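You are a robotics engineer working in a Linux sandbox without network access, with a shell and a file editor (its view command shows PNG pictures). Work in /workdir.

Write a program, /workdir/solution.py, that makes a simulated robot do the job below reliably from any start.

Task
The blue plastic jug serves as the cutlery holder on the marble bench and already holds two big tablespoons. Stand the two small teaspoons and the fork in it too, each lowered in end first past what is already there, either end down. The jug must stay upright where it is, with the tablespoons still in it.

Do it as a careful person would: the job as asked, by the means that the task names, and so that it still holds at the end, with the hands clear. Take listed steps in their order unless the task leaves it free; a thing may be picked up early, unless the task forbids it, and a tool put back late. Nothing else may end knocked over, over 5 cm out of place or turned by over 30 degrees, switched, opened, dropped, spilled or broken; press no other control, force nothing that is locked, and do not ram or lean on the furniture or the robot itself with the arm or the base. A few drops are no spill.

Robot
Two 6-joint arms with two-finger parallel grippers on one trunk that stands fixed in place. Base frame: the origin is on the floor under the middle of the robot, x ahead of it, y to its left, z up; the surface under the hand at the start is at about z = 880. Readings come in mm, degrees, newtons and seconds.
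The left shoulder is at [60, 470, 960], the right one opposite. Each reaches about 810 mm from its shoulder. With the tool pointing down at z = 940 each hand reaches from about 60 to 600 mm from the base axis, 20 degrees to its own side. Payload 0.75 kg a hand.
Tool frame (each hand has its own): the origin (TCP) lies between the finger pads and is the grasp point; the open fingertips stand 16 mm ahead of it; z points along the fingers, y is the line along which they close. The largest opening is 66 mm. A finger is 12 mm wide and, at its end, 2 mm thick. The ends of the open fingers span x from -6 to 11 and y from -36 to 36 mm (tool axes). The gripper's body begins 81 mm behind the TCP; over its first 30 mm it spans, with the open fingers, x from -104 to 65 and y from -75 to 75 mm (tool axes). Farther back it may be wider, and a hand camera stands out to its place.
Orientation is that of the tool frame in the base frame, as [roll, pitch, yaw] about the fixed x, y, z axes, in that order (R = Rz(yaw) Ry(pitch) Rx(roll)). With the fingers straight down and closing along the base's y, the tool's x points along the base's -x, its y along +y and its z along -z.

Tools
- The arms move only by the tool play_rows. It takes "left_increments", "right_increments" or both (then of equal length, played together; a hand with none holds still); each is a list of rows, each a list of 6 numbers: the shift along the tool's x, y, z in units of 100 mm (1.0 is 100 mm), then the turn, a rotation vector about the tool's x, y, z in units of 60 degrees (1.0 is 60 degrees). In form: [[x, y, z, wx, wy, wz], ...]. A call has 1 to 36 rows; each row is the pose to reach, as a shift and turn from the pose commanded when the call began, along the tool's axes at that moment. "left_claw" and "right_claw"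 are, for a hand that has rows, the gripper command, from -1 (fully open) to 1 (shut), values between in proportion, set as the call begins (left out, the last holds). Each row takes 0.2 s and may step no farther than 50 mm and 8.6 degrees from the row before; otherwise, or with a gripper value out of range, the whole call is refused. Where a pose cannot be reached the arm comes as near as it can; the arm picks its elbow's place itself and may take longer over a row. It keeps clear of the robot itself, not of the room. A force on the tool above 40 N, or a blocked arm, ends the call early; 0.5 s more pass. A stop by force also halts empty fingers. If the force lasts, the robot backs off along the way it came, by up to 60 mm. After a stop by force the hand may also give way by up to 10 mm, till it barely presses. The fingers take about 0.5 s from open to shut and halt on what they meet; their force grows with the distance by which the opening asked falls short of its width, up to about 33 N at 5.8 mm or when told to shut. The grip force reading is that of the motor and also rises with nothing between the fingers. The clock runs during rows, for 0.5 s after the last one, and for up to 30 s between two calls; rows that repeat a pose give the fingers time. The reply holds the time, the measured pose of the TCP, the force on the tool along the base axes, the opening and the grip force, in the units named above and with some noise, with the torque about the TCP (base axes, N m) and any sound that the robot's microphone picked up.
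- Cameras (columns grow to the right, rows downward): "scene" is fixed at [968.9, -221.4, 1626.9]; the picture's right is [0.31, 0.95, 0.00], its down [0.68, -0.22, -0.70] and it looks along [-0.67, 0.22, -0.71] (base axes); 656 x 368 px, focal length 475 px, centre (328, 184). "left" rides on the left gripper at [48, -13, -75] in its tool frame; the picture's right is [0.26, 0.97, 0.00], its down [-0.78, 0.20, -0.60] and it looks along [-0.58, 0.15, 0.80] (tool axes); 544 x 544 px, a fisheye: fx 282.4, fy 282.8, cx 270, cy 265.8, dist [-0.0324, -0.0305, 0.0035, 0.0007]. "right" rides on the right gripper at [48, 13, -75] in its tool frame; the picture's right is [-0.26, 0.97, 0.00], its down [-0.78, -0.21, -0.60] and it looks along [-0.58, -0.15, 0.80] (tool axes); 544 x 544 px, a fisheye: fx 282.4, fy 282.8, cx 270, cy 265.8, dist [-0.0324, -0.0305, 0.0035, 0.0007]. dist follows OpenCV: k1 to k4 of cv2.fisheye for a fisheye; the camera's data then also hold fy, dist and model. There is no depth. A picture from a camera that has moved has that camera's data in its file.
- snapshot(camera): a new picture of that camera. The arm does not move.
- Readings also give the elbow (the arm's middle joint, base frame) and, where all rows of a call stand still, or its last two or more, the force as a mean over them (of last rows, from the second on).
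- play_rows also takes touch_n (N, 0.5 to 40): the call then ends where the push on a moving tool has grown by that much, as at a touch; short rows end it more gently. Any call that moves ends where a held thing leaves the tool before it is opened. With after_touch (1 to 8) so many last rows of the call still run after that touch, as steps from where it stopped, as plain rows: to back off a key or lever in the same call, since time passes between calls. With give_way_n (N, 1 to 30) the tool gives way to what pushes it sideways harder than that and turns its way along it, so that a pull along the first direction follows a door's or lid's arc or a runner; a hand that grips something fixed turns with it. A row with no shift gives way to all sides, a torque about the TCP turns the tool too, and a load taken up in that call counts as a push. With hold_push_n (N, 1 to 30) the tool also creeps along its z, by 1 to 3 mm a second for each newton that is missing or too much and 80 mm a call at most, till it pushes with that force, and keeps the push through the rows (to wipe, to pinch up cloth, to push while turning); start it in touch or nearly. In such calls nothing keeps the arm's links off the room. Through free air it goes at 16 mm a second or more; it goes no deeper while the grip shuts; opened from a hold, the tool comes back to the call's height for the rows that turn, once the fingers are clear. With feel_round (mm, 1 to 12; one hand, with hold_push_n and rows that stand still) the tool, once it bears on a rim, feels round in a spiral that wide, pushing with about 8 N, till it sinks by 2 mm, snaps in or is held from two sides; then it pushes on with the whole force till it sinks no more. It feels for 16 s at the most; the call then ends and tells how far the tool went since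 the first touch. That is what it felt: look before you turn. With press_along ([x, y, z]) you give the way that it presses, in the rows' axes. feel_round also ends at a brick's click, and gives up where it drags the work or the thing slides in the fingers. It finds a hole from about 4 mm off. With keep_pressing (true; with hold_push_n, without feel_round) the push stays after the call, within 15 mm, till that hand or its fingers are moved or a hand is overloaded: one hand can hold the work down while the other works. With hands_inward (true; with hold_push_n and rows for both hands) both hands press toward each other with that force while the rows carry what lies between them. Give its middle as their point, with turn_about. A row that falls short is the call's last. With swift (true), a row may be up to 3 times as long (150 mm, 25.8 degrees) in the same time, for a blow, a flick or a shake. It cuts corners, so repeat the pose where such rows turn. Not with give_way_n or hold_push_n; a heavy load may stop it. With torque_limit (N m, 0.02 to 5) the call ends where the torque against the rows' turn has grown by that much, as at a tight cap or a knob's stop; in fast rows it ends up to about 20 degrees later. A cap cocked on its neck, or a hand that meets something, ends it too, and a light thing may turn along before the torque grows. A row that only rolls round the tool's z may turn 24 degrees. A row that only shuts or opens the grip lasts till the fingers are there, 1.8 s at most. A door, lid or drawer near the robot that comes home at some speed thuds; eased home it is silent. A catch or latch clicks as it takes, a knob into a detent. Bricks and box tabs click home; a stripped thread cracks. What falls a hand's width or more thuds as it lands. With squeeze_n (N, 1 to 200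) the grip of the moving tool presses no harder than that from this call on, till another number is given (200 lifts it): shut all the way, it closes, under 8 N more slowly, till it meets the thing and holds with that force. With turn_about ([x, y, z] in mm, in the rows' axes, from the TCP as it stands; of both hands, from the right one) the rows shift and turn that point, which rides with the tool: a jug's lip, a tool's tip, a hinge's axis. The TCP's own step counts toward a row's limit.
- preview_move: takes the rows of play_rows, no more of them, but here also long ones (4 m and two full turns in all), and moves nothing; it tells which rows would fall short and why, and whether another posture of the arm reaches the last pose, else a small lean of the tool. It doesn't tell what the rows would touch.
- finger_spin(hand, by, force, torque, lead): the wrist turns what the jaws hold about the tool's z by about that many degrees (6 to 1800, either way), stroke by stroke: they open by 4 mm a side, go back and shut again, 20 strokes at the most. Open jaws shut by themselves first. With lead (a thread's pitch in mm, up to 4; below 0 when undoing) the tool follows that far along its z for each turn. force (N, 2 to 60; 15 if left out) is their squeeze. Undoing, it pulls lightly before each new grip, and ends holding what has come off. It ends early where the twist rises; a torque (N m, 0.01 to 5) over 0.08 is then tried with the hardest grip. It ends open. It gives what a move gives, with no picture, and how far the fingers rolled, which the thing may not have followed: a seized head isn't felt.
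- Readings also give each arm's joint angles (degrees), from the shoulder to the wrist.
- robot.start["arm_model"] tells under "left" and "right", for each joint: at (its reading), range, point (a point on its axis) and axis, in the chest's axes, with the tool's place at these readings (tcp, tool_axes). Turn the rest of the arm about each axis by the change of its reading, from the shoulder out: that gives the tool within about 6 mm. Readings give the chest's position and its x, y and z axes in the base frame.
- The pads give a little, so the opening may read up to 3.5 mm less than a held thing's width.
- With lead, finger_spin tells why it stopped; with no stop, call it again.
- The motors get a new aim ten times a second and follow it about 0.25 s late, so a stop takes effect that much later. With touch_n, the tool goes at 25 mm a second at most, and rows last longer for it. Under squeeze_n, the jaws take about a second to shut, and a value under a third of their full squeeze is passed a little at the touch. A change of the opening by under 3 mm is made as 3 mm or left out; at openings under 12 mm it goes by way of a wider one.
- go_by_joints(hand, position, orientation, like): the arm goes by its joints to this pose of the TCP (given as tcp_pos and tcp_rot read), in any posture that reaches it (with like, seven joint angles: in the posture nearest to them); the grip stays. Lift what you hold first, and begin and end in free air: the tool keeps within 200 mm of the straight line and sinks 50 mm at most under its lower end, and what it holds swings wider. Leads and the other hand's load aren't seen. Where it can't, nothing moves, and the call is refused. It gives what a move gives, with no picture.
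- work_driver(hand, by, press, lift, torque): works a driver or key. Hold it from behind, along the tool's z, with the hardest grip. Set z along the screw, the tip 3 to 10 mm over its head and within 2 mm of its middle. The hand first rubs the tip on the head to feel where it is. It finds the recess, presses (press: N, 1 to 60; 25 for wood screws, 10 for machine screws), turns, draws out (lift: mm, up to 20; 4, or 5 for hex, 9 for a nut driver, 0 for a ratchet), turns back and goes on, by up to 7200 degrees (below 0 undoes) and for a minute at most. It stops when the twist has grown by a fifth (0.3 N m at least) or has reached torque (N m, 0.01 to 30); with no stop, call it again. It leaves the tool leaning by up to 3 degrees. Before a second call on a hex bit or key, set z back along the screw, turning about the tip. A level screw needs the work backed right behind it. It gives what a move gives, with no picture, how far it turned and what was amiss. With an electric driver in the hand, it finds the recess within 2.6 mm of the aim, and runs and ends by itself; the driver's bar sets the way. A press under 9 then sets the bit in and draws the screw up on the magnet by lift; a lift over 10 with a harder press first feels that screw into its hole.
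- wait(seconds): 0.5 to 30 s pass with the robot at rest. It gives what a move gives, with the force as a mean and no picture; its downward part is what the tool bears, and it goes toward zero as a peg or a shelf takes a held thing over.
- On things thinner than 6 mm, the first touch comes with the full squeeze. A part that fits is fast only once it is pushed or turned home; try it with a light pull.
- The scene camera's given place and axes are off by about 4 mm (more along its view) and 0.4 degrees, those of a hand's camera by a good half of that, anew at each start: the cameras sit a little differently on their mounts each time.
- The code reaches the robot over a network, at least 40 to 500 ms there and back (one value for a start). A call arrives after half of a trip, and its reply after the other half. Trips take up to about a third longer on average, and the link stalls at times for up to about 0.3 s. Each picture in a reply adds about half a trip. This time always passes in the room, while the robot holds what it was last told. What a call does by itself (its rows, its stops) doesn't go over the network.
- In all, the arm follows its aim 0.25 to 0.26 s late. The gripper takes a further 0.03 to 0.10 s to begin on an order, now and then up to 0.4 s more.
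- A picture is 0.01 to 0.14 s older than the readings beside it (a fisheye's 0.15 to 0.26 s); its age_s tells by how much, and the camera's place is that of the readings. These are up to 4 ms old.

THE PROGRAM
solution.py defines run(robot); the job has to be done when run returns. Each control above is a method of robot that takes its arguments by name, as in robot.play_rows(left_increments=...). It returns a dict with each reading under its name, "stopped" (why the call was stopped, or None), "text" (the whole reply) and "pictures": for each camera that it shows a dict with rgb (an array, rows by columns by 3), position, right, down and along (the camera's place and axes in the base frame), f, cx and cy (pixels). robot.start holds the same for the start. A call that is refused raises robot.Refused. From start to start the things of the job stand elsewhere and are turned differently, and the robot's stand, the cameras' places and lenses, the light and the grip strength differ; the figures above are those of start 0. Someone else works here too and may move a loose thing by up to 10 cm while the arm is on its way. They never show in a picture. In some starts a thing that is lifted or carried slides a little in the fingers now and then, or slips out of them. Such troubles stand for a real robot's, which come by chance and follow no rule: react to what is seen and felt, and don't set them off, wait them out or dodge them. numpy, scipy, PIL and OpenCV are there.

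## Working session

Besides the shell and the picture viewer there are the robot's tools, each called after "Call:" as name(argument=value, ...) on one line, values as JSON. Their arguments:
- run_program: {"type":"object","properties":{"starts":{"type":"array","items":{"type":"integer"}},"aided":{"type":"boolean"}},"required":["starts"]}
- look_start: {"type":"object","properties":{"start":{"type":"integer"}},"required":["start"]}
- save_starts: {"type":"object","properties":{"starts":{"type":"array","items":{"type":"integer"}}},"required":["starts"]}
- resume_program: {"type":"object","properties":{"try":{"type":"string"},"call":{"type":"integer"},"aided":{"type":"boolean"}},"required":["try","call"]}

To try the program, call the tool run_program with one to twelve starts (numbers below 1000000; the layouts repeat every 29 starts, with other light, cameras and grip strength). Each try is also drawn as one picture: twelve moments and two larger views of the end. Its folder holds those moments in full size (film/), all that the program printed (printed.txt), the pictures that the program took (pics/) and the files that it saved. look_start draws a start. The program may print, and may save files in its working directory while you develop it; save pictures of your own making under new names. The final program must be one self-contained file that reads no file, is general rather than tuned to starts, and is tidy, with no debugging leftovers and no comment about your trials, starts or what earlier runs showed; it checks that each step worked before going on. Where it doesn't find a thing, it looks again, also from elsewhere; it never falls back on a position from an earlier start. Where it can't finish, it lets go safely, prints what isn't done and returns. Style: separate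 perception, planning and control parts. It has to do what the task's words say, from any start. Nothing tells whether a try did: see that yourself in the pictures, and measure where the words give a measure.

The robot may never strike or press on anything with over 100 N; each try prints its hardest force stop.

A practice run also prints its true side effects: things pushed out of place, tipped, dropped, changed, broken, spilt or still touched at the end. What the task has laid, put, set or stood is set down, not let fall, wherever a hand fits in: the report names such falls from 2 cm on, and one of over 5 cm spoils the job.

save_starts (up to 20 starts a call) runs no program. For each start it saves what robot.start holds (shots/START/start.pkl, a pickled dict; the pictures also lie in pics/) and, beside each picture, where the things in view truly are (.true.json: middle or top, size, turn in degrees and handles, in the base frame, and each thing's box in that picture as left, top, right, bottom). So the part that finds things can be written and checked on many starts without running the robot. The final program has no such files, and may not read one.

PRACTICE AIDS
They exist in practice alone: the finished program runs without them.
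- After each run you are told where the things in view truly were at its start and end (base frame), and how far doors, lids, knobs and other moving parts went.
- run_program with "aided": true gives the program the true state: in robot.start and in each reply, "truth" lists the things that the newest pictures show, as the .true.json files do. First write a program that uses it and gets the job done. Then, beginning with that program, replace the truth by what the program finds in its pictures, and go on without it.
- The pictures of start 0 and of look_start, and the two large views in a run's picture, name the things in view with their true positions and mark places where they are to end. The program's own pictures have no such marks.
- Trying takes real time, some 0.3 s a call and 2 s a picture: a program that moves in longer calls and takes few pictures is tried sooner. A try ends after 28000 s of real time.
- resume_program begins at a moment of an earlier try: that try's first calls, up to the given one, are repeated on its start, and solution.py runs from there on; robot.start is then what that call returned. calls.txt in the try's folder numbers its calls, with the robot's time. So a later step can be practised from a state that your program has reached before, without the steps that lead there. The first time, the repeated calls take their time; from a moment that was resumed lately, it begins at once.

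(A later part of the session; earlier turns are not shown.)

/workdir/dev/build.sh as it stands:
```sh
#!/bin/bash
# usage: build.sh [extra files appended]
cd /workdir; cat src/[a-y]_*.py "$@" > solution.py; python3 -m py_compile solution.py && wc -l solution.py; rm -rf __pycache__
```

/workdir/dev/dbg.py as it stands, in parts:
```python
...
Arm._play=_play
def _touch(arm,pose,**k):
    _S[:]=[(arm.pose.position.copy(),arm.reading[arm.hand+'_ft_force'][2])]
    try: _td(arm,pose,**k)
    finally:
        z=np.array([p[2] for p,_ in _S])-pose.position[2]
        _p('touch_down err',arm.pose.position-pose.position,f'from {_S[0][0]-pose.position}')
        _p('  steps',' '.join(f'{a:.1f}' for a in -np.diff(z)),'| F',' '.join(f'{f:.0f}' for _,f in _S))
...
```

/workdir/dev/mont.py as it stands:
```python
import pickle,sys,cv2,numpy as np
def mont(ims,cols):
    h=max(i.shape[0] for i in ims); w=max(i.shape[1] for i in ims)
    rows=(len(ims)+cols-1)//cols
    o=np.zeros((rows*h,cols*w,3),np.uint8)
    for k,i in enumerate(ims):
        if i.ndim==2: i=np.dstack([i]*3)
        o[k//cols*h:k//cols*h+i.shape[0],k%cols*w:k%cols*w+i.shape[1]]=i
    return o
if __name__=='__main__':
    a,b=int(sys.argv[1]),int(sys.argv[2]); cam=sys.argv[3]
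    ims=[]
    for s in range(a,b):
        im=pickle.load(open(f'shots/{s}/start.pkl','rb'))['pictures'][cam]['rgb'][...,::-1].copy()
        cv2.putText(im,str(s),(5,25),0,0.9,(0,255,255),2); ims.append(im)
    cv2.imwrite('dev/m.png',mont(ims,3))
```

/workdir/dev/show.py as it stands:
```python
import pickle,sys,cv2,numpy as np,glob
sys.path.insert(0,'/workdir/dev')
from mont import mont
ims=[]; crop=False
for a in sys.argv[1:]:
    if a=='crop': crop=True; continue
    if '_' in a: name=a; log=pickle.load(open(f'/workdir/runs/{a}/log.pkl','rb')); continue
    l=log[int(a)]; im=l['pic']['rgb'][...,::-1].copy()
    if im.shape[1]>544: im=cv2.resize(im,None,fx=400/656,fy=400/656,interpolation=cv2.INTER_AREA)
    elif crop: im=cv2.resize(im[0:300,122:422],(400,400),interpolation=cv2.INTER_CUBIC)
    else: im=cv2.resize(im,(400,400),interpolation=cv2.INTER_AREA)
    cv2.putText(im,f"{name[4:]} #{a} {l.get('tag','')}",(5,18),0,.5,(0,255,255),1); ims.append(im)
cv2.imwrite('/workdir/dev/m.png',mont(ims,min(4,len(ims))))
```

Call:
run_program(starts=[175,197,185,176,178,187,188,199], aided=true)

```text
start 175: the program crashed; ended at 127 s after 69 calls; force stops 0; side effects: none; picture: runs/039_start175/film.png
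truly, at the start (base frame, mm): teaspoon middle [385.0, 326.0, 883.0], turned -170.0 degrees; teaspoon middle [495.0, 314.0, 883.0], turned -18.0 degrees; fork middle [448.0, -110.0, 884.0], turned -108.0 degrees; tablespoon middle [474.0, 43.0, 971.0], turned -146.0 degrees; measuring jug middle [484.0, 56.0, 945.0], turned -137.0 degrees; tablespoon middle [490.0, 46.0, 964.0], turned 145.0 degrees; tea glass middle [631.0, 0.0, 924.0], turned 90.0 degrees; coffee cup middle [631.0, 180.0, 906.0], turned 90.0 degrees; arak glass middle [631.0, 80.0, 921.0], turned 90.0 degrees; dough ball middle [720.0, 325.0, 909.0], turned 90.0 degrees; dough ball middle [720.0, 400.0, 909.0], turned 90.0 degrees; clay dish middle [651.0, -138.0, 899.0], turned 90.0 degrees; dough board middle [720.0, 400.0, 886.0], turned -90.0 degrees; dough ball middle [720.0, 475.0, 909.0], turned 90.0 degrees
truly, at the end (base frame, mm): teaspoon middle [406.0, 407.0, 883.0], turned 178.0 degrees; jug top [502.0, 73.0, 884.0], turned -137.0 degrees; teaspoon middle [495.0, 314.0, 883.0], turned -18.0 degrees; fork middle [448.0, -110.0, 884.0], turned -108.0 degrees
truly, parts that move: left bowl cupboard door turns from 0 (shut) to 100 (open) degrees: 0 at the start, 0 to 0 on the way, 0 at the end
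Not seen to stand in the jug: 2 teaspoon and 1 fork.
Traceback (most recent call last):
  File "solution.py", line 1889, in run
    try: _J.work()
         ~~~~~~~^^
  File "solution.py", line 1782, in work
    self.work_on(piece)
    ~~~~~~~~~~~~^^^^^^^
  File "solution.py", line 1760, in work_on
    self.stand_in_jug(arm)
    ~~~~~~~~~~~~~~~~~^^^^^
  File "solution.py", line 1723, in stand_in_jug
    self.lower_into_jug(arm, placing, rim)
    ~~~~~~~~~~~~~~~~~~~^^^^^^^^^^^^^^^^^^^
  File "solution.py", line 1715, in lower_into_jug
    arm.touch_down(arm.kinematics.pose(way[-1]), give, push=2.0, up=UP + placing.slope)
    ~~~~~~~~~~~~~~^^^^^^^^^^^^^^^^^^^^^^^^^^^^^^^^^^^^^^^^^^^^^^^^^^^^^^^^^^^^^^^^^^^^^
TypeError: _touch() takes 2 positional arguments but 3 were given

start 197: the program crashed; ended at 151 s after 104 calls; force stops 0; side effects: none; picture: runs/039_start197/film.png
truly, at the start (base frame, mm): teaspoon middle [393.0, 289.0, 883.0], turned -9.0 degrees; teaspoon middle [462.0, 163.0, 883.0], turned 90.0 degrees; fork middle [543.0, -182.0, 884.0], turned 22.0 degrees; tablespoon middle [428.0, 26.0, 964.0], turned 39.0 degrees; measuring jug middle [440.0, 29.0, 945.0], turned 117.0 degrees; tablespoon middle [430.0, 42.0, 971.0], turned 108.0 degrees; coffee cup middle [690.0, 159.0, 906.0], turned 90.0 degrees; dough ball middle [720.0, 275.0, 909.0], turned 90.0 degrees; dough ball middle [720.0, 350.0, 909.0], turned 90.0 degrees; arak glass middle [690.0, 59.0, 921.0], turned 90.0 degrees; tea glass middle [690.0, -21.0, 924.0], turned 90.0 degrees
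truly, at the end (base frame, mm): teaspoon middle [441.0, 372.0, 883.0], turned -17.0 degrees; jug top [451.0, 7.0, 884.0], turned 117.0 degrees; teaspoon middle [462.0, 163.0, 883.0], turned 90.0 degrees; fork middle [543.0, -182.0, 884.0], turned 22.0 degrees
truly, parts that move: left bowl cupboard door turns from 0 (shut) to 100 (open) degrees: 0 at the start, 0 to 0 on the way, 0 at the end
Not seen to stand in the jug: 2 teaspoon and 1 fork.
Traceback (most recent call last):
  File "solution.py", line 1889, in run
    try: _J.work()
         ~~~~~~~^^
  File "solution.py", line 1782, in work
    self.work_on(piece)
    ~~~~~~~~~~~~^^^^^^^
  File "solution.py", line 1760, in work_on
    self.stand_in_jug(arm)
    ~~~~~~~~~~~~~~~~~^^^^^
  File "solution.py", line 1723, in stand_in_jug
    self.lower_into_jug(arm, placing, rim)
    ~~~~~~~~~~~~~~~~~~~^^^^^^^^^^^^^^^^^^^
  File "solution.py", line 1715, in lower_into_jug
    arm.touch_down(arm.kinematics.pose(way[-1]), give, push=2.0, up=UP + placing.slope)
    ~~~~~~~~~~~~~~^^^^^^^^^^^^^^^^^^^^^^^^^^^^^^^^^^^^^^^^^^^^^^^^^^^^^^^^^^^^^^^^^^^^^
TypeError: _touch() takes 2 positional arguments but 3 were given

start 185: the program crashed; ended at 171 s after 111 calls; force stops 0; side effects: none; picture: runs/039_start185/film.png
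truly, at the start (base frame, mm): teaspoon middle [312.0, 170.0, 883.0], turned -1.0 degrees; teaspoon middle [526.0, 313.0, 883.0], turned 49.0 degrees; fork middle [524.0, -221.0, 884.0], turned -1.0 degrees; measuring jug middle [445.0, 59.0, 945.0], turned -118.0 degrees; tablespoon middle [440.0, 43.0, 971.0], turned -128.0 degrees; tablespoon middle [455.0, 50.0, 964.0], turned 163.0 degrees; coffee cup middle [610.0, 180.0, 906.0], turned 90.0 degrees; arak glass middle [610.0, 80.0, 921.0], turned 90.0 degrees; tea glass middle [610.0, 0.0, 924.0], turned 90.0 degrees; dough ball middle [670.0, 325.0, 909.0], turned 90.0 degrees; clay dish middle [630.0, -138.0, 899.0], turned 90.0 degrees; dough ball middle [670.0, 400.0, 909.0], turned 90.0 degrees; dough board middle [670.0, 400.0, 886.0], turned -90.0 degrees; dough ball middle [670.0, 475.0, 909.0], turned 90.0 degrees
truly, at the end (base frame, mm): teaspoon middle [312.0, 170.0, 883.0], turned -1.0 degrees; jug top [457.0, 80.0, 884.0], turned -118.0 degrees; teaspoon middle [440.0, 388.0, 883.0], turned -32.0 degrees; fork middle [524.0, -221.0, 884.0], turned -1.0 degrees; pomegranate half middle [623.0, -515.0, 916.0], turned 90.0 degrees; lemon half middle [623.0, -420.0, 911.0], turned 90.0 degrees; orange half middle [623.0, -325.0, 915.0], turned 90.0 degrees; dough cloth middle [418.0, 792.0, 883.0], its own corners [[328.0, 871.0, 881.0], [328.0, 864.0, 883.0], [333.0, 865.0, 884.0], [339.0, 868.0, 886.0]], 27% lying open
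Not seen to stand in the jug: 2 teaspoon and 1 fork.
Traceback (most recent call last):
  File "solution.py", line 1889, in run
    try: _J.work()
         ~~~~~~~^^
  File "solution.py", line 1782, in work
    self.work_on(piece)
    ~~~~~~~~~~~~^^^^^^^
  File "solution.py", line 1760, in work_on
    self.stand_in_jug(arm)
    ~~~~~~~~~~~~~~~~~^^^^^
  File "solution.py", line 1723, in stand_in_jug
    self.lower_into_jug(arm, placing, rim)
    ~~~~~~~~~~~~~~~~~~~^^^^^^^^^^^^^^^^^^^
  File "solution.py", line 1715, in lower_into_jug
    arm.touch_down(arm.kinematics.pose(way[-1]), give, push=2.0, up=UP + placing.slope)
    ~~~~~~~~~~~~~~^^^^^^^^^^^^^^^^^^^^^^^^^^^^^^^^^^^^^^^^^^^^^^^^^^^^^^^^^^^^^^^^^^^^^
TypeError: _touch() takes 2 positional arguments but 3 were given

start 176: the program crashed; ended at 120 s after 67 calls; force stops 0; side effects: none; picture: runs/039_start176/film.png
truly, at the start (base frame, mm): teaspoon middle [336.0, 291.0, 883.0], turned -121.0 degrees; teaspoon middle [520.0, 314.0, 883.0], turned -155.0 degrees; fork middle [352.0, -281.0, 884.0], turned 141.0 degrees; tablespoon middle [452.0, 110.0, 971.0], turned 91.0 degrees; tablespoon middle [445.0, 95.0, 964.0], turned 22.0 degrees; measuring jug middle [458.0, 94.0, 945.0], turned 100.0 degrees; coffee cup middle [577.0, 180.0, 906.0], turned 90.0 degrees; dough ball middle [670.0, 325.0, 909.0], turned 90.0 degrees; arak glass middle [577.0, 80.0, 921.0], turned 90.0 degrees; dough ball middle [670.0, 400.0, 909.0], turned 90.0 degrees; tea glass middle [577.0, 0.0, 924.0], turned 90.0 degrees; dough board middle [670.0, 400.0, 886.0], turned -90.0 degrees; dough ball middle [670.0, 475.0, 909.0], turned 90.0 degrees; clay dish middle [597.0, -138.0, 899.0], turned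 90.0 degrees; coffee bean beaker middle [770.0, 199.0, 923.0], turned -90.0 degrees
truly, at the end (base frame, mm): teaspoon middle [336.0, 291.0, 883.0], turned -121.0 degrees; jug top [462.0, 70.0, 884.0], turned 100.0 degrees; teaspoon middle [434.0, 330.0, 883.0], turned -167.0 degrees; fork middle [352.0, -281.0, 884.0], turned 141.0 degrees; pomegranate half middle [623.0, -515.0, 916.0], turned 90.0 degrees; lemon half middle [623.0, -420.0, 911.0], turned 90.0 degrees; orange half middle [623.0, -325.0, 915.0], turned 90.0 degrees
truly, parts that move: dough press ram slides from 0 (shut) to 86 (open) mm: -0 at the start, -0 to -0 on the way, -0 at the end
Not seen to stand in the jug: 2 teaspoon and 1 fork.
Traceback (most recent call last):
  File "solution.py", line 1889, in run
    try: _J.work()
         ~~~~~~~^^
  File "solution.py", line 1782, in work
    self.work_on(piece)
    ~~~~~~~~~~~~^^^^^^^
  File "solution.py", line 1760, in work_on
    self.stand_in_jug(arm)
    ~~~~~~~~~~~~~~~~~^^^^^
  File "solution.py", line 1723, in stand_in_jug
    self.lower_into_jug(arm, placing, rim)
    ~~~~~~~~~~~~~~~~~~~^^^^^^^^^^^^^^^^^^^
  File "solution.py", line 1715, in lower_into_jug
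    arm.touch_down(arm.kinematics.pose(way[-1]), give, push=2.0, up=UP + placing.slope)
    ~~~~~~~~~~~~~~^^^^^^^^^^^^^^^^^^^^^^^^^^^^^^^^^^^^^^^^^^^^^^^^^^^^^^^^^^^^^^^^^^^^^
TypeError: _touch() takes 2 positional arguments but 3 were given

start 178: the program crashed; ended at 192 s after 109 calls; force stops 0; side effects: none; picture: runs/039_start178/film.png
truly, at the start (base frame, mm): teaspoon middle [272.0, 302.0, 883.0], turned -19.0 degrees; jug top [367.0, 45.0, 884.0], turned -112.0 degrees; teaspoon middle [469.0, 250.0, 883.0], turned 13.0 degrees; fork middle [342.0, -265.0, 884.0], turned -113.0 degrees; tablespoon middle [355.0, 6.0, 971.0], turned -121.0 degrees; measuring jug middle [358.0, 22.0, 945.0], turned -112.0 degrees; tablespoon middle [368.0, 15.0, 964.0], turned 170.0 degrees; dough ball middle [620.0, 350.0, 909.0], turned 90.0 degrees; dough ball middle [620.0, 275.0, 909.0], turned 90.0 degrees; tea glass middle [510.0, -50.0, 924.0], turned 90.0 degrees; dough ball middle [620.0, 425.0, 909.0], turned 90.0 degrees; dough board middle [620.0, 350.0, 886.0], turned -90.0 degrees; arak glass middle [510.0, 30.0, 921.0], turned 90.0 degrees; coffee cup middle [510.0, 130.0, 906.0], turned 90.0 degrees; clay dish middle [530.0, -188.0, 899.0], turned 90.0 degrees; garlic clove middle [551.0, 597.0, 886.0], turned 154.0 degrees
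truly, at the end (base frame, mm): teaspoon middle [272.0, 302.0, 883.0], turned -19.0 degrees; jug top [367.0, 45.0, 884.0], turned -112.0 degrees; teaspoon middle [476.0, 613.0, 883.0], turned 0.0 degrees; fork middle [342.0, -265.0, 884.0], turned -113.0 degrees; lemon half middle [573.0, -470.0, 911.0], turned 90.0 degrees; pomegranate half middle [573.0, -565.0, 916.0], turned 90.0 degrees; orange half middle [573.0, -375.0, 915.0], turned 90.0 degrees; dough cloth middle [369.0, 742.0, 883.0], its own corners [[278.0, 821.0, 881.0], [278.0, 814.0, 883.0], [283.0, 814.0, 884.0], [289.0, 818.0, 886.0]], 27% lying open; garlic clove middle [551.0, 597.0, 886.0], turned 154.0 degrees; garlic clove middle [552.0, 648.0, 886.0], turned 122.0 degrees; fruit board middle [620.0, -470.0, 888.0], turned -90.0 degrees; dough ball middle [620.0, 350.0, 909.0], turned 90.0 degrees; wooden pestle middle [623.0, 606.0, 899.0], turned -166.0 degrees
Not seen to stand in the jug: 2 teaspoon and 1 fork.
Traceback (most recent call last):
  File "solution.py", line 1889, in run
    try: _J.work()
         ~~~~~~~^^
  File "solution.py", line 1782, in work
    self.work_on(piece)
    ~~~~~~~~~~~~^^^^^^^
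  File "solution.py", line 1760, in work_on
    self.stand_in_jug(arm)
    ~~~~~~~~~~~~~~~~~^^^^^
  File "solution.py", line 1723, in stand_in_jug
    self.lower_into_jug(arm, placing, rim)
    ~~~~~~~~~~~~~~~~~~~^^^^^^^^^^^^^^^^^^^
  File "solution.py", line 1715, in lower_into_jug
    arm.touch_down(arm.kinematics.pose(way[-1]), give, push=2.0, up=UP + placing.slope)
    ~~~~~~~~~~~~~~^^^^^^^^^^^^^^^^^^^^^^^^^^^^^^^^^^^^^^^^^^^^^^^^^^^^^^^^^^^^^^^^^^^^^
TypeError: _touch() takes 2 positional arguments but 3 were given

start 187: the program crashed; ended at 124 s after 67 calls; force stops 0; side effects: none; picture: runs/039_start187/film.png
truly, at the start (base frame, mm): teaspoon middle [319.0, 316.0, 883.0], turned -16.0 degrees; teaspoon middle [374.0, 206.0, 883.0], turned -100.0 degrees; fork middle [384.0, -261.0, 884.0], turned -67.0 degrees; measuring jug middle [433.0, 73.0, 945.0], turned -105.0 degrees; tablespoon middle [444.0, 67.0, 964.0], turned 177.0 degrees; tablespoon middle [432.0, 57.0, 971.0], turned -114.0 degrees; coffee cup middle [640.0, 183.0, 906.0], turned 90.0 degrees; arak glass middle [640.0, 83.0, 921.0], turned 90.0 degrees; dough ball middle [670.0, 275.0, 909.0], turned 90.0 degrees; dough ball middle [670.0, 350.0, 909.0], turned 90.0 degrees; tea glass middle [640.0, 3.0, 924.0], turned 90.0 degrees; dough board middle [670.0, 350.0, 886.0], turned -90.0 degrees; dough ball middle [670.0, 425.0, 909.0], turned 90.0 degrees; clay dish middle [660.0, -135.0, 899.0], turned 90.0 degrees
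truly, at the end (base frame, mm): teaspoon middle [372.0, 362.0, 883.0], turned -13.0 degrees; jug top [439.0, 97.0, 884.0], turned -105.0 degrees; teaspoon middle [374.0, 206.0, 883.0], turned -100.0 degrees; fork middle [384.0, -261.0, 884.0], turned -67.0 degrees; lemon half middle [623.0, -470.0, 911.0], turned 90.0 degrees; pomegranate half middle [623.0, -565.0, 916.0], turned 90.0 degrees; orange half middle [623.0, -375.0, 915.0], turned 90.0 degrees
truly, parts that move: left bowl cupboard door turns from 0 (shut) to 100 (open) degrees: 0 at the start, 0 to 0 on the way, 0 at the end
Not seen to stand in the jug: 2 teaspoon and 1 fork.
Traceback (most recent call last):
  File "solution.py", line 1889, in run
    try: _J.work()
         ~~~~~~~^^
  File "solution.py", line 1782, in work
    self.work_on(piece)
    ~~~~~~~~~~~~^^^^^^^
  File "solution.py", line 1760, in work_on
    self.stand_in_jug(arm)
    ~~~~~~~~~~~~~~~~~^^^^^
  File "solution.py", line 1723, in stand_in_jug
    self.lower_into_jug(arm, placing, rim)
    ~~~~~~~~~~~~~~~~~~~^^^^^^^^^^^^^^^^^^^
  File "solution.py", line 1715, in lower_into_jug
    arm.touch_down(arm.kinematics.pose(way[-1]), give, push=2.0, up=UP + placing.slope)
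    ~~~~~~~~~~~~~~^^^^^^^^^^^^^^^^^^^^^^^^^^^^^^^^^^^^^^^^^^^^^^^^^^^^^^^^^^^^^^^^^^^^^
TypeError: _touch() takes 2 positional arguments but 3 were given

start 188: the program crashed; ended at 119 s after 69 calls; force stops 0; side effects: none; picture: runs/039_start188/film.png
truly, at the start (base frame, mm): teaspoon middle [417.0, 223.0, 883.0], turned -29.0 degrees; jug top [449.0, -32.0, 884.0], turned -179.0 degrees; teaspoon middle [514.0, 193.0, 883.0], turned 161.0 degrees; fork middle [451.0, -264.0, 884.0], turned 162.0 degrees; dough cloth middle [369.0, 742.0, 883.0], its own corners [[278.0, 821.0, 881.0], [278.0, 814.0, 883.0], [283.0, 814.0, 884.0], [289.0, 818.0, 886.0]], 27% lying open; tablespoon middle [408.0, -36.0, 971.0], turned 171.0 degrees; tablespoon middle [422.0, -44.0, 964.0], turned 102.0 degrees; measuring jug middle [424.0, -32.0, 945.0], turned -179.0 degrees; sponge middle [370.0, 930.0, 896.0]; garlic clove middle [549.0, 692.0, 886.0], turned 89.0 degrees; garlic clove middle [552.0, 648.0, 886.0], turned 122.0 degrees; garlic clove middle [551.0, 597.0, 886.0], turned 154.0 degrees; lettuce heart middle [596.0, 842.0, 898.0], turned 106.0 degrees; wooden pestle middle [623.0, 606.0, 899.0], turned -166.0 degrees; tea glass middle [632.0, -50.0, 924.0], turned 90.0 degrees; lettuce heart middle [598.0, 959.0, 900.0], turned 88.0 degrees
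truly, at the end (base frame, mm): teaspoon middle [411.0, 327.0, 883.0], turned -78.0 degrees; jug top [449.0, -32.0, 884.0], turned -179.0 degrees; teaspoon middle [514.0, 193.0, 883.0], turned 161.0 degrees; fork middle [451.0, -264.0, 884.0], turned 162.0 degrees; lemon half middle [573.0, -470.0, 911.0], turned 90.0 degrees; pomegranate half middle [573.0, -565.0, 916.0], turned 90.0 degrees; orange half middle [573.0, -375.0, 915.0], turned 90.0 degrees; dough cloth middle [369.0, 742.0, 883.0], its own corners [[278.0, 821.0, 881.0], [278.0, 814.0, 883.0], [283.0, 814.0, 884.0], [289.0, 818.0, 886.0]], 27% lying open; garlic clove middle [551.0, 597.0, 886.0], turned 154.0 degrees; garlic clove middle [552.0, 648.0, 886.0], turned 122.0 degrees; dough ball middle [620.0, 425.0, 909.0], turned 90.0 degrees; fruit board middle [620.0, -470.0, 888.0], turned -90.0 degrees; dough ball middle [620.0, 350.0, 909.0], turned 90.0 degrees; garlic clove middle [549.0, 692.0, 886.0], turned 89.0 degrees; wooden pestle middle [623.0, 606.0, 899.0], turned -166.0 degrees
Not seen to stand in the jug: 2 teaspoon and 1 fork.
Traceback (most recent call last):
  File "solution.py", line 1889, in run
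    try: _J.work()
         ~~~~~~~^^
  File "solution.py", line 1782, in work
    self.work_on(piece)
    ~~~~~~~~~~~~^^^^^^^
  File "solution.py", line 1760, in work_on
    self.stand_in_jug(arm)
    ~~~~~~~~~~~~~~~~~^^^^^
  File "solution.py", line 1723, in stand_in_jug
    self.lower_into_jug(arm, placing, rim)
    ~~~~~~~~~~~~~~~~~~~^^^^^^^^^^^^^^^^^^^
  File "solution.py", line 1715, in lower_into_jug
    arm.touch_down(arm.kinematics.pose(way[-1]), give, push=2.0, up=UP + placing.slope)
    ~~~~~~~~~~~~~~^^^^^^^^^^^^^^^^^^^^^^^^^^^^^^^^^^^^^^^^^^^^^^^^^^^^^^^^^^^^^^^^^^^^^
TypeError: _touch() takes 2 positional arguments but 3 were given

start 199: the program crashed; ended at 151 s after 76 calls; force stops 0; side effects: none; picture: runs/039_start199/film.png
truly, at the start (base frame, mm): teaspoon middle [283.0, 165.0, 883.0], turned 152.0 degrees; teaspoon middle [479.0, 147.0, 883.0], turned 88.0 degrees; fork middle [362.0, -196.0, 884.0], turned -53.0 degrees; tablespoon middle [448.0, 21.0, 971.0], turned 166.0 degrees; tablespoon middle [461.0, 11.0, 964.0], turned 97.0 degrees; measuring jug middle [465.0, 22.0, 945.0], turned 175.0 degrees; tea glass middle [613.0, -50.0, 924.0], turned 90.0 degrees; arak glass middle [613.0, 30.0, 921.0], turned 90.0 degrees; coffee cup middle [613.0, 130.0, 906.0], turned 90.0 degrees; clay dish middle [633.0, -188.0, 899.0], turned 90.0 degrees; dough ball middle [620.0, 275.0, 909.0], turned 90.0 degrees
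truly, at the end (base frame, mm): teaspoon middle [389.0, 278.0, 883.0], turned 138.0 degrees; jug top [489.0, 20.0, 884.0], turned 175.0 degrees; teaspoon middle [479.0, 147.0, 883.0], turned 88.0 degrees; fork middle [362.0, -196.0, 884.0], turned -53.0 degrees; lemon half middle [573.0, -470.0, 911.0], turned 90.0 degrees; orange half middle [573.0, -375.0, 915.0], turned 90.0 degrees; pomegranate half middle [573.0, -565.0, 916.0], turned 90.0 degrees; dough cloth middle [368.0, 742.0, 883.0], its own corners [[278.0, 821.0, 881.0], [278.0, 814.0, 883.0], [283.0, 815.0, 884.0], [289.0, 818.0, 886.0]], 27% lying open; garlic clove middle [551.0, 597.0, 886.0], turned 154.0 degrees; dough ball middle [620.0, 425.0, 909.0], turned 90.0 degrees; garlic clove middle [552.0, 648.0, 886.0], turned 122.0 degrees; fruit board middle [620.0, -470.0, 888.0], turned -90.0 degrees; dough ball middle [620.0, 350.0, 909.0], turned 90.0 degrees; wooden pestle middle [623.0, 606.0, 899.0], turned -166.0 degrees
Not seen to stand in the jug: 2 teaspoon and 1 fork.
Traceback (most recent call last):
  File "solution.py", line 1889, in run
    try: _J.work()
         ~~~~~~~^^
  File "solution.py", line 1782, in work
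    self.work_on(piece)
    ~~~~~~~~~~~~^^^^^^^
  File "solution.py", line 1760, in work_on
    self.stand_in_jug(arm)
    ~~~~~~~~~~~~~~~~~^^^^^
  File "solution.py", line 1723, in stand_in_jug
    self.lower_into_jug(arm, placing, rim)
    ~~~~~~~~~~~~~~~~~~~^^^^^^^^^^^^^^^^^^^
  File "solution.py", line 1715, in lower_into_jug
    arm.touch_down(arm.kinematics.pose(way[-1]), give, push=2.0, up=UP + placing.slope)
    ~~~~~~~~~~~~~~^^^^^^^^^^^^^^^^^^^^^^^^^^^^^^^^^^^^^^^^^^^^^^^^^^^^^^^^^^^^^^^^^^^^^
TypeError: _touch() takes 2 positional arguments but 3 were given
```

```bash
cd /workdir; sed -i 's/def _touch(arm,pose,\*\*k)/def _touch(arm,pose,*a,**k)/; s/try: _td(arm,pose,\*\*k)/try: _td(arm,pose,*a,**k)/' dev/dbg.py; grep -n "_td" dev/dbg.py; dev/build.sh dev/dbg.py; grep -h plan_move runs/039_start178/trace.txt
```

```text
52:_td=Arm.touch_down; _pl=Arm._play; _S=[]; _R=[]
60:    try: _td(arm,pose,*a,**k)
1909 solution.py
[   25] plan_move left c12.9 from65 lean-15 spin0 roll0 t(470,610,90)0.00 
[   87] plan_move left c7.5 from19 lean48.0 spin0.0 roll0.0  
```

Call:
run_program(starts=[175], aided=true)

```text
start 175: the program ran to its end; ended at 368 s after 247 calls; force stops 0; side effects: bench spoon was pushed out of place; picture: runs/040_start175/film.png
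truly, at the start (base frame, mm): teaspoon middle [385.0, 326.0, 883.0], turned -170.0 degrees; teaspoon middle [495.0, 314.0, 883.0], turned -18.0 degrees; fork middle [448.0, -110.0, 884.0], turned -108.0 degrees; tablespoon middle [474.0, 43.0, 971.0], turned -146.0 degrees; measuring jug middle [484.0, 56.0, 945.0], turned -137.0 degrees; tablespoon middle [490.0, 46.0, 964.0], turned 145.0 degrees; tea glass middle [631.0, 0.0, 924.0], turned 90.0 degrees; coffee cup middle [631.0, 180.0, 906.0], turned 90.0 degrees; arak glass middle [631.0, 80.0, 921.0], turned 90.0 degrees; dough ball middle [720.0, 325.0, 909.0], turned 90.0 degrees; dough ball middle [720.0, 400.0, 909.0], turned 90.0 degrees; clay dish middle [651.0, -138.0, 899.0], turned 90.0 degrees; dough board middle [720.0, 400.0, 886.0], turned -90.0 degrees; dough ball middle [720.0, 475.0, 909.0], turned 90.0 degrees
truly, at the end (base frame, mm): teaspoon middle [539.0, 79.0, 945.0], turned 31.0 degrees; jug top [502.0, 73.0, 884.0], turned -137.0 degrees; teaspoon middle [504.0, 52.0, 932.0], turned 73.0 degrees; fork middle [540.0, 96.0, 979.0], turned 102.0 degrees
truly, parts that move: left bowl cupboard door turns from 0 (shut) to 100 (open) degrees: 0 at the start, 0 to 0 on the way, 0 at the end
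A teaspoon stands in the jug.
A teaspoon stands in the jug.
A fork stands in the jug.
All three are in the jug.
```

```bash
cd /workdir; python3 dev/t_tb.py 040; python3 dev/t_lean.py 040; grep -v "steps\|  rim\|find_pieces\|track\|grip" runs/040_start175/trace.txt | cut -c1-170 | sed -n 5,70p
```

```text
040 175 L 1 r21 s 133 c 6.3 m 1 | r19 s 123 c 6.8 m22 | r17 s 173 c 5.0 m 1 | tot 22
040_start175 t r21+8 s0 p0 dt4 z5 c(r33 s3) -> t(r30 s315 z940)
     t r19+5 s350 p3 dt0 z0 c(r32 s0) -> t(r34 s0 z945) t(r20 s276 z932)
     f r17+0 s40 p0 dt6 z3 c(r39 s35) -> t(r37 s9 z945) t(r21 s275 z932) f(r44 s31 z979)
[   33] plan_move left c9.6 from49 lean0 spin0 roll0 t(530,370,45)0.00 
[   58] touch_down err [0.2 0.6 0.3] from [-1.2  1.4 10.9]
[   62]    held #6 w 7.8 model [501.5 317.2 927.1] true-model [-0.5 -5.2 -1.1] dyaw-3 dtilt-1 [923.0, 930.0] jug []
[   79] touch_down err [-0.5 -0.6  0.4] from [-0.7  1.6 14.7]
[   87] plan_move left c6.3 from19 lean48.0 spin0.0 roll0.0  
[  115] touch_down err [ 0.4  0.4 -4.3] from [ 0.1  0.3 13.5]
[  119]    held #10 w 9.9 model [525.2 367.9 929. ] true-model [ 2.8 -5.9  2. ] dyaw-3 dtilt-1 [927.0, 935.0] jug []
[  133] fit_rim #11 (array([499.3,  82.8, 998.9]), array([ -7.1,  11.8, -11.1]), array([ 0.2, -0.9,  0. ])) 
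[  138]    held #12 w 9.3 model [ 521.5   96.2 1077.1] true-model [-2.5 -5.2  6.9] dyaw-3 dtilt4 [1021.0, 1146.0] jug [502.0, 73.0]
[  138] find_pivot #13 0 
[  164] touch_down err [1.1 0.5 1.9] from [ 6.5  0.8 24.8]
[  165]    held #18 w 9.3 model [536.   80.3 945.8] true-model [-1.  -5.3  5.2] dyaw-4 dtilt4 [889.0, 1014.0] jug [502.0, 73.0]
[  167] placed [21.  0.  4.] side 0.0 swing [-10.7 -11.9   0. ] c6.3 drift8
[  167] set_sectors stems [237, 243, 249] handle [225. 228.] 
[  167]    tabs opened #19 [('jug', [502, 73, 884]), ('tab', [490, 46, 964]), ('tab', [475, 43, 970])]
[  170]    tabs withdrawn #20 [('jug', [502, 73, 884]), ('tab', [490, 46, 964]), ('tab', [475, 43, 970])]
[  174] fit_rim #21 (array([ 502.1,   84.7, 1001.4]), array([-4.3, 13.7, -8.6]), array([ 0.2, -0.7, -0. ])) 
[  174] set_sectors stems [234, 240, 246, 252] handle [225. 228.] 
[  174]    in jug teaspoon r30 side315 z940 [879.0, 1001.0] tilt96
[  174]    in jug tablespoon r40 side228 z970 [880.0, 1061.0] tilt92
[  174]    in jug tablespoon r30 side246 z964 [884.0, 1045.0] tilt117
[  174] new_side 291.0 
[  174] placed [21.  0.  4.] side 291.0 swing [-10.7 -11.9   0. ] c6.3 drift8
[  174] set_sectors stems [234, 240, 246, 252] handle [225. 228.] 
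[  174] PRINT A teaspoon stands in the jug.
[  177] plan_move left c7.9 from19 lean48.0 spin0.0 roll0.0  
[  205] touch_down err [ 1.4 -0.7 -1.9] from [ 1.5 -0.4 14.7]
[  210]    held #25 w 9.6 model [388.5 325.4 938.8] true-model [-3.5  1.6 -6.8] dyaw-1 dtilt-7 [928.0, 936.0] jug []
[  217] fit_rim #26 (array([500.1,  82.5, 999.4]), array([ -2. ,  -2.2, -10.6]), array([ 0.1, -1. ,  0. ])) 
[  222]    held #27 w 9.6 model [ 519.7   88.1 1076.8] true-model [ 0.3 -6.1  3.2] dyaw-4 dtilt6 [1018.0, 1143.0] jug [502.0, 73.0]
[  222] find_pivot #28 3 
[  250] touch_down err [0.9 3.  2.5] from [ 4.3 -0.2 29. ]
[  252]    held #33 w 9.6 model [535.8  76.5 943.6] true-model [-1.8 -3.5  1.4] dyaw-4 dtilt0 [884.0, 1007.0] jug [502.0, 73.0]
[  254] placed [18.7 -3.3  4. ] side 350.0 swing [-10.5 -12.1   0. ] c6.8 drift5
[  254] set_sectors stems [234, 240, 246, 252] handle [225. 228.] 
[  254]    tabs opened #34 [('jug', [502, 73, 884]), ('tab', [479, 54, 964]), ('tab', [464, 63, 970])]
[  257]    tabs withdrawn #35 [('jug', [502, 73, 884]), ('tab', [479, 54, 964]), ('tab', [464, 63, 970])]
[  260] fit_rim #36 (array([ 501.8,   83.8, 1003. ]), array([-0.2, -0.9, -7. ]), array([ 0. , -0.6,  0. ])) 
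[  260] set_sectors stems [213, 219, 225] handle [225. 228.] 
[  260]    in jug teaspoon r34 side0 z945 [883.0, 1007.0] tilt77
[  260]    in jug teaspoon r20 side276 z932 [880.0, 984.0] tilt127
[  260]    in jug tablespoon r39 side195 z970 [882.0, 1059.0] tilt78
[  260]    in jug tablespoon r30 side220 z964 [882.0, 1047.0] tilt115
[  260] new_side 360.0 
[  260] PRINT A teaspoon stands in the jug.
[  274] plan_move left c5.0 from68 lean48.0 spin0.0 roll0.0  
[  307] touch_down err [ 1.6 -0.  -0.2] from [ 1.5  0.6 10.2]
[  311]    held #40 w 7.4 model [ 456.4 -102.7  902.6] true-model [-9.4 -7.3  3.4] dyaw-2 dtilt-1 [899.0, 912.0] jug [502.0, 73.0]
[  320] fit_rim #41 (array([496.4,  80.8, 999.4]), array([ -5.4,  -3. , -10.6]), array([ 0.3, -0.6,  0. ])) 
[  324]    held #42 w 7.4 model [ 502.4  116.7 1117.3] true-model [-2.4 -4.7  8.7] dyaw-3 dtilt7 [1031.0, 1221.0] jug [502.0, 73.0]
[  324] find_pivot #43 0 
[  347] touch_down err [-0.8 -2.3  0.6] from [-0.3 -2.7 21.6]
[  349]    held #48 w 7.4 model [534.  100.4 976.8] true-model [ 0.  -5.4  7.2] dyaw-3 dtilt6 [887.0, 1080.0] jug [502.0, 73.0]
[  351] placed [13.  10.9  4. ] side 40.0 swing [-10.5 -12.    0. ] c5.0 drift0
[  351] set_sectors stems [213, 219, 225] handle [225. 228.] 
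[  351]    tabs opened #49 [('jug', [502, 73, 884]), ('tab', [479, 55, 964]), ('tab', [464, 63, 970])]
[  354]    tabs withdrawn #50 [('jug', [502, 73, 884]), ('tab', [479, 55, 964]), ('tab', [464, 63, 970])]
[  358] fit_rim #51 (array([ 501.8,   83.7, 1002.8]), array([-0.1, -0.1, -7.2]), array([-0. , -0.5,  0. ])) 
[  358] set_sectors stems [186, 192, 213, 219, 225] handle [225. 228.] 
[  358]    in jug teaspoon r37 side9 z945 [881.0, 1008.0] tilt90
[  358]    in jug teaspoon r21 side275 z932 [879.0, 985.0] tilt123
[  358]    in jug fork r44 side31 z979 [883.0, 1075.0] tilt83
[  358]    in jug tablespoon r39 side195 z970 [882.0, 1059.0] tilt78
[  358]    in jug tablespoon r29 side218 z964 [882.0, 1047.0] tilt115
[  358] new_side 36.0 
[  358] PRINT A fork stands in the jug.
```

```bash
cd /workdir; grep "  rim\|held #1[28]\|held #27\|held #33\|steps" runs/040_start175/trace.txt | cut -c1-200 | sed -n 4,22p; python3 dev/show.py crop 040_start175 14 16 17 18 19 20 21 36
```

```text
[  138]    held #12 w 9.3 model [ 521.5   96.2 1077.1] true-model [-2.5 -5.2  6.9] dyaw-3 dtilt4 [1021.0, 1146.0] jug [502.0, 73.0]
[  138]   rim #14 [502.8  82.  999.5] [ 0.3  0.9 -0. ] 10/19
[  141]   rim #15 [ 507.6   83.6 1005.3] [ 0.  -0.7  0.1] 9/21
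[  143]   rim #16 [ 505.2   80.6 1007.7] [-1.   0.5 -0.1] 7/17
[  145]   rim #17 [ 502.8   79.5 1008.2] [-1.   1.7 -0.2] 21/35
[  164]   steps 0.9 1.7 0.3 2.4 2.3 3.0 0.7 2.8 2.1 0.4 0.7 2.0 1.7 1.6 0.1 0.2 -0.0 | F 4 5 4 3 5 4 3 4 3 2 3 3 2 3 4 5 6 -3
[  165]    held #18 w 9.3 model [536.   80.3 945.8] true-model [-1.  -5.3  5.2] dyaw-4 dtilt4 [889.0, 1014.0] jug [502.0, 73.0]
[  205]   steps 1.6 2.4 2.6 2.1 2.6 1.0 2.5 1.1 0.5 0.2 -0.0 | F 6 7 6 6 6 6 6 6 7 9 12 8
[  222]    held #27 w 9.6 model [ 519.7   88.1 1076.8] true-model [ 0.3 -6.1  3.2] dyaw-4 dtilt6 [1018.0, 1143.0] jug [502.0, 73.0]
[  224]   rim #29 [501.8  82.1 998.9] [ 0.   0.4 -0. ] 8/21
[  226]   rim #30 [ 500.9   79.6 1002.5] [-0.7  1.  -0. ] 16/31
[  228]   rim #31 [ 503.5   79.2 1005.5] [ 0.1 -0.3 -0. ] 33/47
[  230]   rim #32 [ 504.2   79.9 1005.8] [ 0.5 -0.8 -0.2] 34/50
[  250]   steps 0.2 0.2 0.4 4.7 3.3 4.0 1.5 -0.3 1.7 0.3 3.0 3.0 1.6 1.4 1.6 0.1 -0.0 -0.2 | F 6 8 7 8 4 5 5 5 5 4 4 5 5 4 4 5 6 6 -6
[  252]    held #33 w 9.6 model [535.8  76.5 943.6] true-model [-1.8 -3.5  1.4] dyaw-4 dtilt0 [884.0, 1007.0] jug [502.0, 73.0]
[  307]   steps 3.7 1.0 3.0 0.8 -0.1 1.5 0.5 -0.0 -0.0 | F 5 5 4 2 2 4 5 7 8 6
[  324]   rim #44 [493.1  87.5 996. ] [-2.4 -1.2  0. ] 3/28
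[  327]   rim #45 [501.2  87.2 990.2] [-1.7 -2.8 -0. ] 2/15
[  329]   rim #46 [ 503.7   74.9 1008.4] [-4.5 -0.2 -0.2] 19/45
```

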